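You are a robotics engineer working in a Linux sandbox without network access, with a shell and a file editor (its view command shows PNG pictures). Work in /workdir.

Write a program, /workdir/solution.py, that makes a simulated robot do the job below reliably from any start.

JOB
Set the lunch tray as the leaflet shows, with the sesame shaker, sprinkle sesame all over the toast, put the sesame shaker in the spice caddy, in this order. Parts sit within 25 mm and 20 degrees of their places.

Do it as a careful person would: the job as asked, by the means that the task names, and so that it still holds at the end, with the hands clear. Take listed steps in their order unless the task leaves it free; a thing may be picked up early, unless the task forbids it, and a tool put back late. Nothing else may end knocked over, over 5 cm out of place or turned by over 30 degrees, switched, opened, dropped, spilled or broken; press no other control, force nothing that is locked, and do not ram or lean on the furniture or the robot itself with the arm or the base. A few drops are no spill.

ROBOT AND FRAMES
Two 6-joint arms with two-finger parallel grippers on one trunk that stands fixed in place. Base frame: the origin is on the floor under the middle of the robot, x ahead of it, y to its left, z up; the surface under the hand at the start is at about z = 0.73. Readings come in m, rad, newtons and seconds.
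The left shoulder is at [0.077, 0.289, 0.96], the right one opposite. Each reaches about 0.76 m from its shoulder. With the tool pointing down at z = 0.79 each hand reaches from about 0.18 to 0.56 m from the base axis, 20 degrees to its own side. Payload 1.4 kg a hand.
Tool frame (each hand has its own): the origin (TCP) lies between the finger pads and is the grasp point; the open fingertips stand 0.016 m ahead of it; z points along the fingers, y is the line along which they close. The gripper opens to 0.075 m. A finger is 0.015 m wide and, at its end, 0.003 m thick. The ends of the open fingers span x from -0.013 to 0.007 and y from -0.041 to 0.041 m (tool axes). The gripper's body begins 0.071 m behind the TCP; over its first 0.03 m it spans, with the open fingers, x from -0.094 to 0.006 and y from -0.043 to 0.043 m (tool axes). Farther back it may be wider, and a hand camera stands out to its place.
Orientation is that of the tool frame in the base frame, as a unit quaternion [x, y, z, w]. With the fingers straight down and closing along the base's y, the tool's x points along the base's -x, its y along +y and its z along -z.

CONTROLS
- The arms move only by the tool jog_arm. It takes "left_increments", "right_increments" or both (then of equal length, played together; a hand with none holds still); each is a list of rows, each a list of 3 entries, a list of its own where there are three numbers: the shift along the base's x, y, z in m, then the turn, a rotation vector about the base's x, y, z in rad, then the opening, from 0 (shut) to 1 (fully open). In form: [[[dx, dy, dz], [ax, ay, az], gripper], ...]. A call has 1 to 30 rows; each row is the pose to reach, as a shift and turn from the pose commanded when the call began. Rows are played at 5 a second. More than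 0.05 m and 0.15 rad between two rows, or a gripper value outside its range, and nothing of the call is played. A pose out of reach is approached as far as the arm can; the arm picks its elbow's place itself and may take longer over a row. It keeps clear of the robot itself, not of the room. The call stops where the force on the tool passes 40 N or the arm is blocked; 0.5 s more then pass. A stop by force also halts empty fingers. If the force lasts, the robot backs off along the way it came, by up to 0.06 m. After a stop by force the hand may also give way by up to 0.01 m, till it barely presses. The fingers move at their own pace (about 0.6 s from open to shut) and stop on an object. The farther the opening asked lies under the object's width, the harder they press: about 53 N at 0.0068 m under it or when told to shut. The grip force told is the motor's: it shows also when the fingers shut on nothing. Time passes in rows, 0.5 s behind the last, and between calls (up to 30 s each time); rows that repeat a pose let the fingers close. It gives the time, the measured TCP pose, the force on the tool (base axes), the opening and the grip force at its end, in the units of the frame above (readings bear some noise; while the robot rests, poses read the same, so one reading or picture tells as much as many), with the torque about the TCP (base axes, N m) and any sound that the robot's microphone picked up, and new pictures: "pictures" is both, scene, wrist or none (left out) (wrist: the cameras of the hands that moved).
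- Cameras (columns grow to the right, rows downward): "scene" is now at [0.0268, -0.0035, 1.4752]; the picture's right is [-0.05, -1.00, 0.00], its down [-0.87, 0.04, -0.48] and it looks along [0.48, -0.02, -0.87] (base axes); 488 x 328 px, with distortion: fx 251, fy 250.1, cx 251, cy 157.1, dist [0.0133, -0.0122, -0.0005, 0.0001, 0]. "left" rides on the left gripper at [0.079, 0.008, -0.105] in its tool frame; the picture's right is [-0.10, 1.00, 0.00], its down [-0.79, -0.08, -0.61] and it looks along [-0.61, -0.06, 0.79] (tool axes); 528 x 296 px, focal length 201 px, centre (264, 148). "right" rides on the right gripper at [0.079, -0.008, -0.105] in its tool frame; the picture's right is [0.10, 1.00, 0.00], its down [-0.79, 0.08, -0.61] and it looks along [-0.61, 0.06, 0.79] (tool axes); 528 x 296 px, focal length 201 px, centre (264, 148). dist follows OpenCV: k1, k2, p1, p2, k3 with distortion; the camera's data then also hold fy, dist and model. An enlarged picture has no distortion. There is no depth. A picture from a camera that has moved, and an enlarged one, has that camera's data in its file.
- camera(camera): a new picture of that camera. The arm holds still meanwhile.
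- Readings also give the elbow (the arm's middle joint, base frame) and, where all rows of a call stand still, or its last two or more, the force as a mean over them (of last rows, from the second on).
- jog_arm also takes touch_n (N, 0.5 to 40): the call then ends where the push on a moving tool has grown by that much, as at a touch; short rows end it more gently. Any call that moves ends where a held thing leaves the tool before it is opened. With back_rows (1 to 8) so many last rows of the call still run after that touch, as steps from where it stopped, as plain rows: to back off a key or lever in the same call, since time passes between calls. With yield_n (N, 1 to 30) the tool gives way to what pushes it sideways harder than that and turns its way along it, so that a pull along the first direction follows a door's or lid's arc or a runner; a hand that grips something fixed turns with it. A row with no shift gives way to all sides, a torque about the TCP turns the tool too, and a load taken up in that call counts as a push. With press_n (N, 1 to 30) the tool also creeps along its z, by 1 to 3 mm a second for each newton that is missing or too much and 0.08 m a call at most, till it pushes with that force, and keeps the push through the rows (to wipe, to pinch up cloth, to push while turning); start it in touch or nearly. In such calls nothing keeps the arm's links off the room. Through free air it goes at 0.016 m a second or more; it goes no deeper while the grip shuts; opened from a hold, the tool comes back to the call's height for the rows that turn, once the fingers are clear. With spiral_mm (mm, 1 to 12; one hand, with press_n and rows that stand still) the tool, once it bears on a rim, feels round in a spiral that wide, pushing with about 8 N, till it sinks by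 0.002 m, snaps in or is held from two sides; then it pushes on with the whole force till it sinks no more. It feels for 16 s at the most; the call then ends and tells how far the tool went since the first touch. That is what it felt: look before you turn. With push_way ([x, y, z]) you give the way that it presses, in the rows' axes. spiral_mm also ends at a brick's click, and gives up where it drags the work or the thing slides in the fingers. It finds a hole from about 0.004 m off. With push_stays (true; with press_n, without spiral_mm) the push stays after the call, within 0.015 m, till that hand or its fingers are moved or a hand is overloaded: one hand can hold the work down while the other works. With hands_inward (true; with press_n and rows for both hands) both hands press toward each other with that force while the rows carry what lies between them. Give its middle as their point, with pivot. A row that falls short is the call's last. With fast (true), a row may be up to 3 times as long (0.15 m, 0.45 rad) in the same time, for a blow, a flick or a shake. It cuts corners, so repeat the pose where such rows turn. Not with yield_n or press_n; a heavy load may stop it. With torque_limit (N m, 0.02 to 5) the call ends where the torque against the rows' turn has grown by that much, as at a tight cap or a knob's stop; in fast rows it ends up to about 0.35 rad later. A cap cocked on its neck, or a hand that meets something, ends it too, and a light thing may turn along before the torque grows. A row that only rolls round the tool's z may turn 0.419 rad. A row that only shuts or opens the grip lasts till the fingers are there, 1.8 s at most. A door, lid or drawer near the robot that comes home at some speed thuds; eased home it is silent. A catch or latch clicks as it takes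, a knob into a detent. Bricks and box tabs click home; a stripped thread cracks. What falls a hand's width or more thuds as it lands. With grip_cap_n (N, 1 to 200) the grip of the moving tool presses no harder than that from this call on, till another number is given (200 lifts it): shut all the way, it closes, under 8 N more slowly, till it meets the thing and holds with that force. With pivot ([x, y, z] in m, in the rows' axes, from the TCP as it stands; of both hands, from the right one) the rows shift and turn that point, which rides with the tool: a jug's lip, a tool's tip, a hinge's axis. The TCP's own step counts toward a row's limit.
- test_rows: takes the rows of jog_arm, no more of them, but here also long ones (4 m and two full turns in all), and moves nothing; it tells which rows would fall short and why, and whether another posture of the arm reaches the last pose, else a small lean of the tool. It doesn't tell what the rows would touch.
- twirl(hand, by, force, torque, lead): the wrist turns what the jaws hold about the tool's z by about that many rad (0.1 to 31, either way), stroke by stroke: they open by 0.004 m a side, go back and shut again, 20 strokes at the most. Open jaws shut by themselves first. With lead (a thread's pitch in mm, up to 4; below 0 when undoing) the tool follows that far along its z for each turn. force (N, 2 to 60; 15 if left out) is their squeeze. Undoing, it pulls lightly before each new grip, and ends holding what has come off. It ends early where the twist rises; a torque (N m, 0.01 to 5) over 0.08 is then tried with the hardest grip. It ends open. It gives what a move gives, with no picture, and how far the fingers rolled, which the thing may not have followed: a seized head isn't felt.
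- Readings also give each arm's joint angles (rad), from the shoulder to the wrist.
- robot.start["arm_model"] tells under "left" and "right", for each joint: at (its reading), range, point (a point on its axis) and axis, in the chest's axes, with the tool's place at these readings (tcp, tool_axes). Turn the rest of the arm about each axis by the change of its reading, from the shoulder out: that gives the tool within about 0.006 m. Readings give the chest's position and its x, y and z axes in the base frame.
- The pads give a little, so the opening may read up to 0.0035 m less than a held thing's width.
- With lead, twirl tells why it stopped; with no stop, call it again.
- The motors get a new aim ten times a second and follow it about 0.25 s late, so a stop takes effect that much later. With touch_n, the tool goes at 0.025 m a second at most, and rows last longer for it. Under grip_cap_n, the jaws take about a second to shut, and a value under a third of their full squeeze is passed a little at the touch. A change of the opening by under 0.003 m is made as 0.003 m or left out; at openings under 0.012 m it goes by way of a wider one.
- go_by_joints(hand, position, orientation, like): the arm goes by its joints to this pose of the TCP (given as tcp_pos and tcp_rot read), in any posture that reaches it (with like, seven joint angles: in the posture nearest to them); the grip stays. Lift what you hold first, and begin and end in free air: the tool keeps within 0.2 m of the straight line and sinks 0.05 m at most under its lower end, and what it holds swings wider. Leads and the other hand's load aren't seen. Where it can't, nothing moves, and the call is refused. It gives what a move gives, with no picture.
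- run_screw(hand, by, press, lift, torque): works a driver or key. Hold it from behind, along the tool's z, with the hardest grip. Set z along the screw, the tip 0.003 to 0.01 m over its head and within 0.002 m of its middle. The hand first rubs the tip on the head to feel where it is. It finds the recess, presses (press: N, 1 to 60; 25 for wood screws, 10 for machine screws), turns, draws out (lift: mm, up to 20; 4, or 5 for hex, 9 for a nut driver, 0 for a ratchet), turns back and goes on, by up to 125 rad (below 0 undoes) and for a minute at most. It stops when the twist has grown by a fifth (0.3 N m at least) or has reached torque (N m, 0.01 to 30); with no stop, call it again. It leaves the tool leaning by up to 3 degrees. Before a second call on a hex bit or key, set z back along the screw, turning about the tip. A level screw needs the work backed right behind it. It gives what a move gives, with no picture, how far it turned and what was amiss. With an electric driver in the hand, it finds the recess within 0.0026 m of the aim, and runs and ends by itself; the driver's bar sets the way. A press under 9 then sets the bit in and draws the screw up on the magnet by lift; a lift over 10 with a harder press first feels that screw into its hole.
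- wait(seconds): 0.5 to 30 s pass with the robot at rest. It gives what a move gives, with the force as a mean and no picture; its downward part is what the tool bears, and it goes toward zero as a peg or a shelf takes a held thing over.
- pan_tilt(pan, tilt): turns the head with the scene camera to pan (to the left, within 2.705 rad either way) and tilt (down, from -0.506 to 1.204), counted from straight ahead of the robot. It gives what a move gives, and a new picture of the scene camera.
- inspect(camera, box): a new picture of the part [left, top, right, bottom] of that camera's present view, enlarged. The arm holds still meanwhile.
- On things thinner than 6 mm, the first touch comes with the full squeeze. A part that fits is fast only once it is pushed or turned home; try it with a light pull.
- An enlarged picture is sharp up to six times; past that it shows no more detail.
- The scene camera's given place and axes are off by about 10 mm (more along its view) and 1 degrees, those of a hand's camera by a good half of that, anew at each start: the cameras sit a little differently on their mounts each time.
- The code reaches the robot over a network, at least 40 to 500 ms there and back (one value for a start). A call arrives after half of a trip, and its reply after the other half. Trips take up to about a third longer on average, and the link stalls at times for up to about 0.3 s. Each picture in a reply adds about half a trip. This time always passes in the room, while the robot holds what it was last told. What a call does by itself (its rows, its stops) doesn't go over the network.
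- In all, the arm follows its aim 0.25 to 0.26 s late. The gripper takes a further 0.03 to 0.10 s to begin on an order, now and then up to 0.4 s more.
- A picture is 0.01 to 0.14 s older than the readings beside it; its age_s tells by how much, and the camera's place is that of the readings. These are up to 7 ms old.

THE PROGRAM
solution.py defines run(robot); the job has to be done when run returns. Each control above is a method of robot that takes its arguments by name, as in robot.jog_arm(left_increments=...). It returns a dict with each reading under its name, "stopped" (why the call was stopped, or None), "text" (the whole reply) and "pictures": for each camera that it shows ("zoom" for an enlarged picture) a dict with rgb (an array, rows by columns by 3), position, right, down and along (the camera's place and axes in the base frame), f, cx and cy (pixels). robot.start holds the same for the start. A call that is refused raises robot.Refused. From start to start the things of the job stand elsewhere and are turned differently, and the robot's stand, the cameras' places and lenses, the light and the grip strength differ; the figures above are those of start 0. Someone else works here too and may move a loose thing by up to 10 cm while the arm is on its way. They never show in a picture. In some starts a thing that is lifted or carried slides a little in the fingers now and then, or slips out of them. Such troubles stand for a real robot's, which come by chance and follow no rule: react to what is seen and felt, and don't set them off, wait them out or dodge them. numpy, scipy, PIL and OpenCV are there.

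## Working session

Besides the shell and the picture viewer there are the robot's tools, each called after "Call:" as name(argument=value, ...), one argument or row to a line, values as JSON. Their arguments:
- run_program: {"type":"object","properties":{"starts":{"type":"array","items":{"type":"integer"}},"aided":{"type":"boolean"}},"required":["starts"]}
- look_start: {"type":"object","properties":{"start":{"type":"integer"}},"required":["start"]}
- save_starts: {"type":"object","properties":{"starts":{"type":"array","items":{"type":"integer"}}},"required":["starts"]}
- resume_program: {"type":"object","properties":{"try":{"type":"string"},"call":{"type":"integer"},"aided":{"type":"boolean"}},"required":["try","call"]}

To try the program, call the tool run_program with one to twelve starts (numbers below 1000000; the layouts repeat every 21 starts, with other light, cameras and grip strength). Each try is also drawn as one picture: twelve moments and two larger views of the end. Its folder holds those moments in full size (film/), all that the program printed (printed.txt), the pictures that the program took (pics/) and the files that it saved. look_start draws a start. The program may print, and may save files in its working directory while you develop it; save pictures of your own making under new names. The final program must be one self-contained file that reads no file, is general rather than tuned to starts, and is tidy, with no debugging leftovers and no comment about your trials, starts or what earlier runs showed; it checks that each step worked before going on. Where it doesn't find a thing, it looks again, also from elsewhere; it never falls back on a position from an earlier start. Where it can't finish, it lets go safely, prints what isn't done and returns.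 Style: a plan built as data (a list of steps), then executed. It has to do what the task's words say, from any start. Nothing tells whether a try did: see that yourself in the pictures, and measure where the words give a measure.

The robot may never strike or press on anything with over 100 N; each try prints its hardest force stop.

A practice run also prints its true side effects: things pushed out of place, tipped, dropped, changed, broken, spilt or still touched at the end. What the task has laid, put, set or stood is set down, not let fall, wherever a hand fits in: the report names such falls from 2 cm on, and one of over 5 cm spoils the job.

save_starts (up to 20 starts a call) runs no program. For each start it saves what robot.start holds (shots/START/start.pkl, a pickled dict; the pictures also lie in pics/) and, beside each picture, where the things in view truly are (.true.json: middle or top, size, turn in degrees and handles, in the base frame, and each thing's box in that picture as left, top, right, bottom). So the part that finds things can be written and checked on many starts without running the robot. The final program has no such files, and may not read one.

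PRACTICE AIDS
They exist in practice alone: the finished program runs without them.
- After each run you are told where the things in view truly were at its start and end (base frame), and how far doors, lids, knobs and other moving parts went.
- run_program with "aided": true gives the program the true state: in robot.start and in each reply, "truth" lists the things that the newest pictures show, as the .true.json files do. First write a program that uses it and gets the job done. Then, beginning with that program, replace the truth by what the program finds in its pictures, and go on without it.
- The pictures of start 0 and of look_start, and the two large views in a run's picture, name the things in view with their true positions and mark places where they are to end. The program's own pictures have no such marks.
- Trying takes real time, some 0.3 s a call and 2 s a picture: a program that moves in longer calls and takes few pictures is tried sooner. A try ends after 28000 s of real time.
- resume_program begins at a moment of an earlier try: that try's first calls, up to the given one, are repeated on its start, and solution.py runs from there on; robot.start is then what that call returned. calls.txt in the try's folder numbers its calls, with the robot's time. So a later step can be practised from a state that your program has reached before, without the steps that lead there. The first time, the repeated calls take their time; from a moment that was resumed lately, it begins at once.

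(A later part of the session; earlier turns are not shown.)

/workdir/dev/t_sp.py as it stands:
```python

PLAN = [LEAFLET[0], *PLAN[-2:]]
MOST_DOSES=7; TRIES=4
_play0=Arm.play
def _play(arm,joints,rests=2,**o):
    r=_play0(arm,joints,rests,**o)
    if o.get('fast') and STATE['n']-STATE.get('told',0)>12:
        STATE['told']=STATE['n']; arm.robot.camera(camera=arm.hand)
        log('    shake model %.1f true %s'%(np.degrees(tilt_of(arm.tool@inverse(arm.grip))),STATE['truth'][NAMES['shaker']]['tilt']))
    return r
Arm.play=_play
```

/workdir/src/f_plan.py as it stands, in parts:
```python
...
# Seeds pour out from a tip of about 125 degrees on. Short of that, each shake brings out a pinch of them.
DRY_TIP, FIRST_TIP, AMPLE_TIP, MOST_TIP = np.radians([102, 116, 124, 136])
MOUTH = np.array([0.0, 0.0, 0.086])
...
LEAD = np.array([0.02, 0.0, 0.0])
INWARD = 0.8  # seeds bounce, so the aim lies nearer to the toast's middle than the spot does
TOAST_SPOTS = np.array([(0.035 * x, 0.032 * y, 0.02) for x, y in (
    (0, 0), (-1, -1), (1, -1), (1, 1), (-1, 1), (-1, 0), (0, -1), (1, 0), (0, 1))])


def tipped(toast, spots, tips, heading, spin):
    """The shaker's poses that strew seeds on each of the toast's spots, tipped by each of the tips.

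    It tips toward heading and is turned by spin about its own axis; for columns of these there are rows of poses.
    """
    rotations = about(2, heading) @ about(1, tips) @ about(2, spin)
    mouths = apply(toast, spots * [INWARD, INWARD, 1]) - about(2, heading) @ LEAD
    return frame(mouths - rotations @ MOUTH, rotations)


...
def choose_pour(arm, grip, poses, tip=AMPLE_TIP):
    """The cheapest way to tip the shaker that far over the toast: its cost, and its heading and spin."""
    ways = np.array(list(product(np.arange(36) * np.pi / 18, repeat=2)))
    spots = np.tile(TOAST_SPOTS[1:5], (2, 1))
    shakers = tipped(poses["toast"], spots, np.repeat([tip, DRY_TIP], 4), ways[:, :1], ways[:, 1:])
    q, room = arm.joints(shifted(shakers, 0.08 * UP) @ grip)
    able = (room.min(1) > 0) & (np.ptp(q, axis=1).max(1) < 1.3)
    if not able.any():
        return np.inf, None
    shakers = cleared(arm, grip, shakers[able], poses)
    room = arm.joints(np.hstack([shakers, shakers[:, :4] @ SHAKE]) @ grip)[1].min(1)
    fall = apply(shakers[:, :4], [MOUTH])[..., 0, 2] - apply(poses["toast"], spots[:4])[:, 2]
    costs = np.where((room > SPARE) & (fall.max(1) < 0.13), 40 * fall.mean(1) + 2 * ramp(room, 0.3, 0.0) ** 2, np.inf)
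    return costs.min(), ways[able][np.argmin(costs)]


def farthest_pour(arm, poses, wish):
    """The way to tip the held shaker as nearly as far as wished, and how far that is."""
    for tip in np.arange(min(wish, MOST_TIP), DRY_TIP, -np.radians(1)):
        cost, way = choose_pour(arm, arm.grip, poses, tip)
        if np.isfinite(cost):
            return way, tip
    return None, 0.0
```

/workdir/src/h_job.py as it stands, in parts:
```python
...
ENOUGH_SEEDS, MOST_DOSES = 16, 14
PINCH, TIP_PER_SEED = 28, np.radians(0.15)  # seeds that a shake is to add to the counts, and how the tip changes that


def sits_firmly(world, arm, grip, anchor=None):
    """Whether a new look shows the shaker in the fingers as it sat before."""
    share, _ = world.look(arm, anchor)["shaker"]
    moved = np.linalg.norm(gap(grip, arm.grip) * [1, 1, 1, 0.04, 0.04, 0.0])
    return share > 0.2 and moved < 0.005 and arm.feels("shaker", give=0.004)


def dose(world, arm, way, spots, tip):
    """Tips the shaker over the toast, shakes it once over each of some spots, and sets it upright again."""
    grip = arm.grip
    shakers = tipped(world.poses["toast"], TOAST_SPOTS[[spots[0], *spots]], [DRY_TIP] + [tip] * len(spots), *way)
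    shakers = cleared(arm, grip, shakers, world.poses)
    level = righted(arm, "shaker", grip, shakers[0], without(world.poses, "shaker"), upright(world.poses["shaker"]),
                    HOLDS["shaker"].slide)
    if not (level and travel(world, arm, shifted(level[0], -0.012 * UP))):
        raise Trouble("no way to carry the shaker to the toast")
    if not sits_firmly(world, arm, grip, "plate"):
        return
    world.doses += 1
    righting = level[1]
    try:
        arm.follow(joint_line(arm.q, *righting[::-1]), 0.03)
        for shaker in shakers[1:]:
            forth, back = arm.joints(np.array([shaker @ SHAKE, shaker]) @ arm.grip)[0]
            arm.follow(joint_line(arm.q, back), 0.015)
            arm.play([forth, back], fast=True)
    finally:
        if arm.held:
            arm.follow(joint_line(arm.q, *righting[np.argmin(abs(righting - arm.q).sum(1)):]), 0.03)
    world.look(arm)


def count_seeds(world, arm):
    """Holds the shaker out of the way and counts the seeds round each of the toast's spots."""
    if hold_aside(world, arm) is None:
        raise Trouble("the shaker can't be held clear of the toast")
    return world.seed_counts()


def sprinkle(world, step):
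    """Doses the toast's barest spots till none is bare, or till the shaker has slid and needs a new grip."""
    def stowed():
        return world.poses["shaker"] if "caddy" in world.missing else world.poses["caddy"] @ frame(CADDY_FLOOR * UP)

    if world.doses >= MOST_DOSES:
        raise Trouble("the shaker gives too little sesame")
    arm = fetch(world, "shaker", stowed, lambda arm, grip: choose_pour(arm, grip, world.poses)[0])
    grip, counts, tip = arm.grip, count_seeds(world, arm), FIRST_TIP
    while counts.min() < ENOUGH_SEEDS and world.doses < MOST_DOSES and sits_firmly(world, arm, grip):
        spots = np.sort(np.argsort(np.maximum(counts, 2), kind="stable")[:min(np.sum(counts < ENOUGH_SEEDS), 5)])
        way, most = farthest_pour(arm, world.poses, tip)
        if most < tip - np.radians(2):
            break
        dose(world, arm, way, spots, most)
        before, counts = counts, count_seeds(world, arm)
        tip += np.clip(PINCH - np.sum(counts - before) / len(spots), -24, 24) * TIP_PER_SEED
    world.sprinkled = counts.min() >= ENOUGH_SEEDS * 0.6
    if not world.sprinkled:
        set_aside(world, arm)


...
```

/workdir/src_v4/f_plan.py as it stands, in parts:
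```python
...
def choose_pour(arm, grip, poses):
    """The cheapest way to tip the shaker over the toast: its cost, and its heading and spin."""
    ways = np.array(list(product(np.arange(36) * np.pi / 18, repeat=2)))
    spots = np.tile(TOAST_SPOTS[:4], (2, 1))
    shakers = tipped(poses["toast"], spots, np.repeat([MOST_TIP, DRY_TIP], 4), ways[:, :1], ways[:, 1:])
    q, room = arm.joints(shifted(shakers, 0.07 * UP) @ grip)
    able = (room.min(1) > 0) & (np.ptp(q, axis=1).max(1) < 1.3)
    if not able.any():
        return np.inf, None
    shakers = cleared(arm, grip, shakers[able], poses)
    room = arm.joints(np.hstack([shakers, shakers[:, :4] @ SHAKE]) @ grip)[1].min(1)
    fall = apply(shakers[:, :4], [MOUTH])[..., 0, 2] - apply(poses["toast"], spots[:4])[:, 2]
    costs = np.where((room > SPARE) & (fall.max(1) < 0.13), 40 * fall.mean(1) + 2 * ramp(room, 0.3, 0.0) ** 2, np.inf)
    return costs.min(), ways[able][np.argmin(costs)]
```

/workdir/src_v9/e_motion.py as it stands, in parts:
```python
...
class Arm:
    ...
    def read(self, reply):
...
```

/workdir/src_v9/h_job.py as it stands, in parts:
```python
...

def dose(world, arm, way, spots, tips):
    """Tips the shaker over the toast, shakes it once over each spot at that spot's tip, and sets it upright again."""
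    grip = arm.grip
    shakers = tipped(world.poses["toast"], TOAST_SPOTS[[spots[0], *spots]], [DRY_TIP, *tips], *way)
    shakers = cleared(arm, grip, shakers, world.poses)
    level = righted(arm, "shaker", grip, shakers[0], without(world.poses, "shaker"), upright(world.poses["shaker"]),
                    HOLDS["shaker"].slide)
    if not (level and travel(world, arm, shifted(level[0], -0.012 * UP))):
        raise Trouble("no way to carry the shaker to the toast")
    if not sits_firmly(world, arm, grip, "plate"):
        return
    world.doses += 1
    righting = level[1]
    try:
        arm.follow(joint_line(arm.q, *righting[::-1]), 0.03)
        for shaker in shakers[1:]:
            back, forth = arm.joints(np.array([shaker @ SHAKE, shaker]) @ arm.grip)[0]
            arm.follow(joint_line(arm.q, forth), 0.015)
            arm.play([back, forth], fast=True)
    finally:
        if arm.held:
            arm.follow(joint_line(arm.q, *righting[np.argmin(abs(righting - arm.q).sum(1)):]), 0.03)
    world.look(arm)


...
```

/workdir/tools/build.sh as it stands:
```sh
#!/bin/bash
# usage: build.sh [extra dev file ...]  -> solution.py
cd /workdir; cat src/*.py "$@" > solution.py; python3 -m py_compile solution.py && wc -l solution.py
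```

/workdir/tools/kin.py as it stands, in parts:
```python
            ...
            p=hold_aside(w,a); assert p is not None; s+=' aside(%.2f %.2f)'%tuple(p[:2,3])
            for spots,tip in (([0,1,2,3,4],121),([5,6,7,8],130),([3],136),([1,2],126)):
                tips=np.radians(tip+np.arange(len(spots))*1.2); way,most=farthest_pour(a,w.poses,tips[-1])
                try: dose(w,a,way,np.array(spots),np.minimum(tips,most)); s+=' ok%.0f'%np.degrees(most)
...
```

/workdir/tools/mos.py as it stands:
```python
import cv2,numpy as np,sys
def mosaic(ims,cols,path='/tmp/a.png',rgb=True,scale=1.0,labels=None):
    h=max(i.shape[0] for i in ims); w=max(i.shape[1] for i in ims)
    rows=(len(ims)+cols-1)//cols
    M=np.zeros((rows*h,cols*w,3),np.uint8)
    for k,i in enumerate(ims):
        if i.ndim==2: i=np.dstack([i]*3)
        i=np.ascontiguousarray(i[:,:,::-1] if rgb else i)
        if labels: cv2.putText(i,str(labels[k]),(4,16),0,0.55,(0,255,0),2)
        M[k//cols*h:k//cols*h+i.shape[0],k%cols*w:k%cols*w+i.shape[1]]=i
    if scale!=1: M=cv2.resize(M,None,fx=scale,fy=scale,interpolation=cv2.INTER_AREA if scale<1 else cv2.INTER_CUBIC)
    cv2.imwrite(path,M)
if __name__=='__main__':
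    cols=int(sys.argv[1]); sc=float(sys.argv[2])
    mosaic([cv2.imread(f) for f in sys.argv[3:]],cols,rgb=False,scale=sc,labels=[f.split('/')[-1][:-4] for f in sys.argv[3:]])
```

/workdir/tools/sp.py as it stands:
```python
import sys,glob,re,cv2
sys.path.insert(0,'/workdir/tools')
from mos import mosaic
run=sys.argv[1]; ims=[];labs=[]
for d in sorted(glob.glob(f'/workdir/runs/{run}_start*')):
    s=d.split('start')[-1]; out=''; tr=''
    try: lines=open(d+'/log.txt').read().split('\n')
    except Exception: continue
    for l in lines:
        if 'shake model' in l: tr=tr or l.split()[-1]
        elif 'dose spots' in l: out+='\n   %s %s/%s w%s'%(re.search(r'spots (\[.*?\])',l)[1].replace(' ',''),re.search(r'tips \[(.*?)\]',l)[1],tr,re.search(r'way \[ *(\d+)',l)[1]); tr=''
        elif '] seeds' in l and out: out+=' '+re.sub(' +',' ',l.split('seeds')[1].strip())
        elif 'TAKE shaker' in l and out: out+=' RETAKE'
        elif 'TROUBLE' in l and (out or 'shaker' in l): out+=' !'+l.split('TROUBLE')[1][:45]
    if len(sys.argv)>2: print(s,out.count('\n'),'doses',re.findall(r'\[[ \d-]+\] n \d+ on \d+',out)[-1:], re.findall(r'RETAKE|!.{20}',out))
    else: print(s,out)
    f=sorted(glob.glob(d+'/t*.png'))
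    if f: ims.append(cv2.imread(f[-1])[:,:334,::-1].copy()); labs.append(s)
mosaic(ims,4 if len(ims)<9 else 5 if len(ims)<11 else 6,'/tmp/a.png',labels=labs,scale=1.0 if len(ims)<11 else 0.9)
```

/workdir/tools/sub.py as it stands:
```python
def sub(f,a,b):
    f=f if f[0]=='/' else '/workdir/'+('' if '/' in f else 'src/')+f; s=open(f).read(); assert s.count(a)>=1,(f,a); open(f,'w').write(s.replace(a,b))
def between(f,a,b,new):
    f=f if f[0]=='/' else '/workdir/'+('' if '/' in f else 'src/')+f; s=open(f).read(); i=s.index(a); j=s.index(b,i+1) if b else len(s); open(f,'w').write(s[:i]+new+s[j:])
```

View /tmp/a.png

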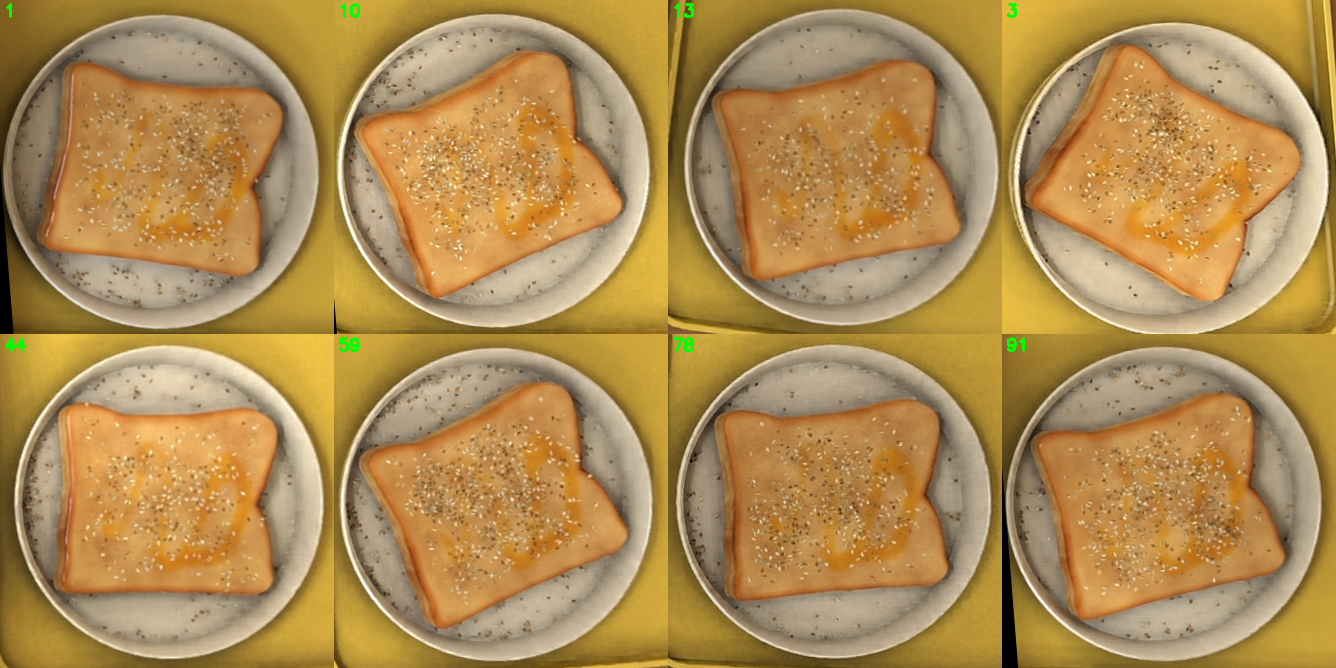

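```bash
cd /workdir; cat > /tmp/z.py <<'E'
import pickle,sys,glob,numpy as np,cv2
sys.path.insert(0,'/workdir/tools')
from mos import mosaic
ims=[];labs=[]
for s in (13,44,78,3):
    fs=sorted(glob.glob(f'runs/057_start{s}/z*.pkl')); ds=[pickle.load(open(f,'rb')) for f in fs]
    print(s,[(f[-7:-4],d['truth']['tilt']) for f,d in zip(fs,ds)])
    o=np.argsort([d['truth']['tilt'] for d in ds])
    for i in (o[0],o[len(o)//2],o[-1]):
        ims.append(ds[i]['rgb'][:,110:420]); labs.append(f"{s} {fs[i][-7:-4]} tilt {ds[i]['truth']['tilt']}")
mosaic(ims,6,'/tmp/a.png',labels=labs,scale=0.85)
E
python3 /tmp/z.py; grep -B6 -A3 "out of reach" runs/059_start13/log.txt | cut -c1-260 | head -20
```

```text
13 [('077', 0), ('082', 0), ('086', 0), ('113', 6), ('118', 6), ('122', 6), ('127', 5), ('153', 0), ('158', 1), ('162', 1), ('189', 2), ('196', 2), ('199', 2), ('316', 1), ('320', 1), ('325', 0), ('328', 0)]
44 [('074', 0), ('079', 1), ('083', 1), ('110', 1), ('115', 2), ('119', 0), ('146', 1), ('159', 1), ('162', 1), ('165', 1)]
78 [('080', 0), ('085', 0), ('090', 0), ('118', 0), ('124', 1), ('129', 0), ('157', 0), ('165', 1), ('168', 1), ('285', 1), ('289', 1), ('293', 1), ('297', 0)]
3 [('074', 0), ('080', 0), ('085', 0), ('113', 0), ('118', 1), ('122', 1), ('149', 1), ('157', 1), ('161', 0), ('292', 0), ('296', 1), ('300', 1), ('304', 1)]
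[224]     shake model 119.6 true 121
[235] look l None d [ 0 -1  1 -2 -6 -2] tra 1.00/38 pla 1.00/42 cad 0.93/55 sha 0.92/26 | shaker pos [328.6 285.2 765.7] tilt 0.7 TRUE [0.333, 0.27, 0.808] z0 0.764 tilt 1 yaw -157.0
[235]   dose spots [2 3 4 5 8] tips [119.6] way [190.  50.] mouth [61. 61. 75. 83. 63.]
[237]   travel heights [35.7 12. ] cost 0.21
[238] seeds [27 25 22 13 10 21 18 31 12] n 320 on 261 
[239] look l None d [ 0  0  0  0 -3  0] cad 0.94/34 sha 1.00/26 | shaker pos [300.1 439.9 741. ] tilt 0.2 TRUE [0.305, 0.425, 0.783] z0 0.74 tilt 1 yaw -127.0
[241]   ! jog_arm None left hand out of reach, approached as far as the arm can: row 14 (row 14: the arm would meet the robot's body; short by 0.02 m and 0.052 rad)
[241] TROUBLE the left arm was stopped: out of reach
[243]   travel heights [12. 12.] cost 0.14
[244] look l None d [0 0 0 0 0 0] cad 1.00/26 sha 1.00/26 | shaker pos [298.7 443.9 735.9] tilt 2.0 TRUE [0.304, 0.428, 0.778] z0 0.734 tilt 2 yaw -126.0
[246] look l None d [0 0 0 0 0 0] cad 0.97/29 sha 1.00/26 | shaker pos [298.8 438.8 741.9] tilt 0.4 TRUE [0.305, 0.425, 0.784] z0 0.741 tilt 1 yaw -125.0
```

View /tmp/a.png

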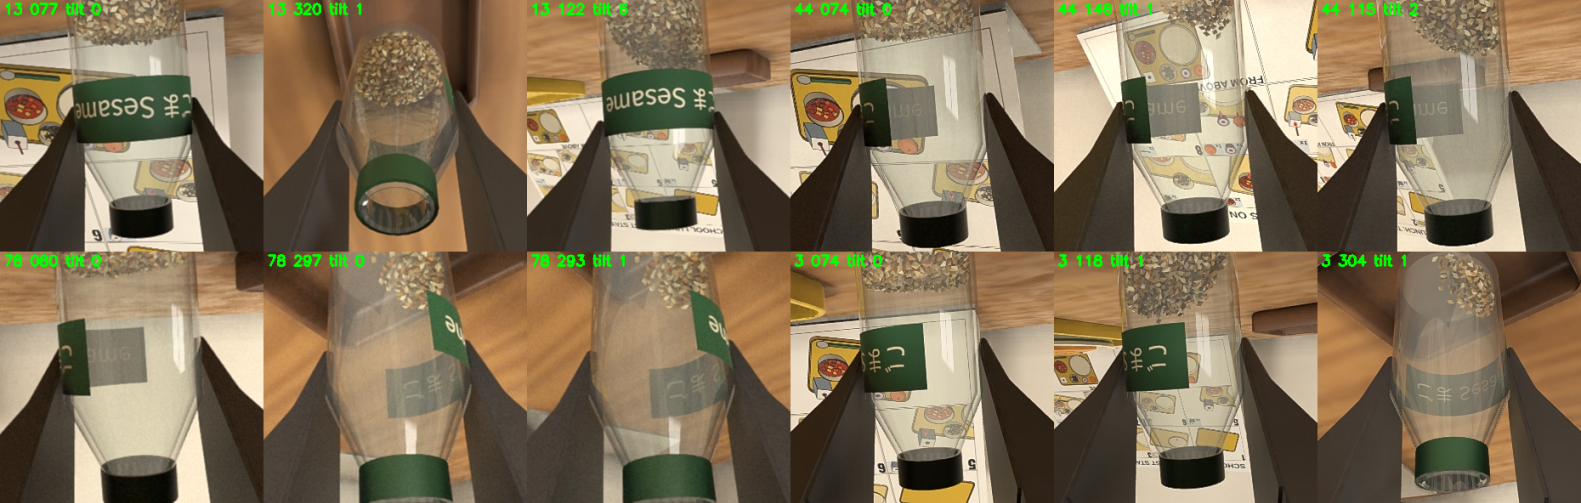

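```bash
cd /workdir; cat > /tmp/e2.py <<'E'
exec(open('tools/sub.py').read())
sub('f_plan.py','np.radians([102, 116, 124, 136])','np.radians([102, 117, 127, 136])')
sub('f_plan.py','''INWARD = 0.8  # seeds bounce, so the aim lies nearer to the toast's middle than the spot does
TOAST_SPOTS = np.array([(0.035 * x, 0.032 * y, 0.02) for x, y in (
    (0, 0), (-1, -1), (1, -1), (1, 1), (-1, 1), (-1, 0), (0, -1), (1, 0), (0, 1))])
''','''TOAST_SPOTS = np.array([(0.035 * x, 0.032 * y, 0.02) for x, y in (
    (1, 1), (-1, 1), (-1, -1), (1, -1), (0, 1), (0, -1), (1, 0), (-1, 0), (0, 0))])
''')
sub('f_plan.py','spots * [INWARD, INWARD, 1]','spots')
sub('f_plan.py','TOAST_SPOTS[1:5]','TOAST_SPOTS[:4]')
between('h_job.py','PINCH, TIP_PER_SEED','def sits_firmly','''PINCH = 24  # what a shake is to add to the counts
TIP_PER_SEED = np.radians(1 / 35)  # the emptier the shaker is, the farther it has to be tipped


''')
sub('h_job.py','def dose(world, arm, way, spots, tip):','def dose(world, arm, way, spots, tips):')
sub('h_job.py','shakes it once over each of some spots, and','shakes it once over each spot at that spot\'s tip, and')
sub('h_job.py','[DRY_TIP] + [tip] * len(spots)','[DRY_TIP, *tips]')
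between('h_job.py','    grip, counts, tip = arm.grip','    world.sprinkled = counts','''    grip, counts, tip = arm.grip, count_seeds(world, arm), FIRST_TIP
    while counts.min() < ENOUGH_SEEDS and world.doses < MOST_DOSES and sits_firmly(world, arm, grip):
        spots = np.argsort(np.maximum(counts, 2), kind="stable")[:min(np.sum(counts < ENOUGH_SEEDS), 6)]
        tips = tip + (max(counts.sum(), 0) + PINCH * np.arange(len(spots))) * TIP_PER_SEED
        way, most = farthest_pour(arm, world.poses, tips[-1])
        if most < tips[0] - np.radians(2):
            break
        dose(world, arm, way, spots, np.minimum(tips, most))
        before, counts = counts, count_seeds(world, arm)
        tip += np.radians(np.interp(np.sum(counts - before) / len(spots), [0, PINCH, 3 * PINCH], [4, 0, -4]))
''')
E
python3 /tmp/e2.py; sed -i '/    tips=np.array(\[tips\])/d' dev/log.py; sed -i 's/MOST_DOSES=7; TRIES=4/MOST_DOSES=9; TRIES=5/' dev/t_sp.py
sed -i "s/re.search(r'tips \\\\\[(.\*?)\\\\\]',l)\[1\]/re.search(r'tips \\\\[(.*?)[ \\\\]]',l)[1]/" tools/sp.py; grep -n "tips" tools/sp.py | cut -c1-260
sed -i 's/(\[0,1,2,3,4\],121),(\[5,6,7,8\],130),(\[3\],136),(\[1,2\],126)/([0,1,2,3,4,5],117),([5,6,7,8],123),([3],134),([1,2],128)/; s/np.arange(len(spots))\*1.2/np.arange(len(spots))*0.7/' tools/kin.py; time bash /tmp/kk.sh;  tools/build.sh dev/log.py dev/t_sp.py
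```

```text
11:        elif 'dose spots' in l: out+='\n   %s %s/%s w%s'%(re.search(r'spots (\[.*?\])',l)[1].replace(' ',''),re.search(r'tips \[(.*?)[ \]]',l)[1],tr,re.search(r'way \[ *(\d+)',l)[1]); tr=''
0  |l56 (0.30 0.44) ok121 ok125 ok132 ok129 cad |l52 (0.30 0.44) ok121 ok125 ok132 ok129 NOCAD
1  |l56 (0.30 0.44) ok121 ok125 ok131 ok129 cad |l52 (0.30 0.44) ok121 ok125 ok132 ok129 cad
2  |l56 (0.30 0.44) ok121 ok125 ok134 ok129 cad |l52 (0.30 0.44) ok121 ok125 ok133 ok129 cad
3  |l52 (0.30 0.44) ok121 ok125 ok134 ok129 cad |l52 (0.30 0.44) ok121 ok125 ok134 ok129 cad
4  |l56 (0.30 0.44) ok121 ok125 ok132 ok129 cad |l52 (0.30 0.44) ok121 ok125 ok132 ok129 cad
5  |l56 (0.30 0.44) ok121 ok125 ok132 ok129 cad |l52 (0.30 0.44) ok121 ok125 ok129 ok129 cad
6  |l56 (0.36 0.44) ok121 ok125 ok133 ok129 cad |l56 (0.36 0.44) ok121 ok125 ok133 ok129 cad
7  |l56 (0.30 0.44) ok121 ok125 ok131 ok129 cad |l52 (0.30 0.44) ok121 ok125 ok132 ok129 cad
8  |l56 (0.30 0.44) ok121 ok125 ok133 ok129 cad |l56 (0.30 0.44) ok121 ok125 ok132 ok129 cad
9  |l52 (0.30 0.44) ok121 ok125 ok127 ok127 cad |l52 (0.30 0.44) ok121 ok125 ok133 ok129 cad
10  |l56 (0.30 0.44) ok121 ok125 ok131 ok129 cad |l56 (0.30 0.44) ok121 ok125 ok131 ok129 cad
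11  |l52 (0.30 0.44) ok121 ok125 ok134 ok129 cad |l52 (0.30 0.44) ok121 ok125 ok134 ok129 cad
12  |l56 (0.36 0.44) ok121 ok125 ok130 ok129 cad |l52 (0.36 0.44) ok121 ok125 ok134 ok129 cad
13  |l56 (0.30 0.44) ok121 ok125 ok131 ok129 cad |l52 (0.30 0.44) ok121 ok125 ok132 ok129 cad
14  |l47 (0.32 0.44) ok121 ok125 ok131 ok129 cad |l52 (0.32 0.44) ok121 ok125 ok134 ok129 cad
15  |l56 (0.30 0.44) ok121 ok125 ok132 ok129 cad |l52 (0.30 0.44) ok121 ok125 ok133 ok129 cad
16  |l56 (0.36 0.44) ok121 ok125 ok129 ok129 cad |l52 (0.36 0.44) ok121 ok125 ok134 ok129 cad
17  |l56 (0.32 0.44) ok121 ok125 ok132 ok129 cad |l52 (0.32 0.44) ok121 ok125 ok134 ok129 cad
18  |l56 (0.32 0.44) ok121 ok125 ok132 ok129 cad |l52 (0.32 0.44) ok121 ok125 ok133 ok129 cad
19  |l56 (0.30 0.44) ok121 ok125 ok132 ok129 cad |l56 (0.30 0.44) ok121 ok125 ok132 ok129 cad
2338 solution.py
real	1m15.557s
user	2m25.473s
sys	0m4.199s
```

```bash
cd /workdir; cp -r src src_v10; tools/build.sh dev/log.py
```

```text
2327 solution.py
```

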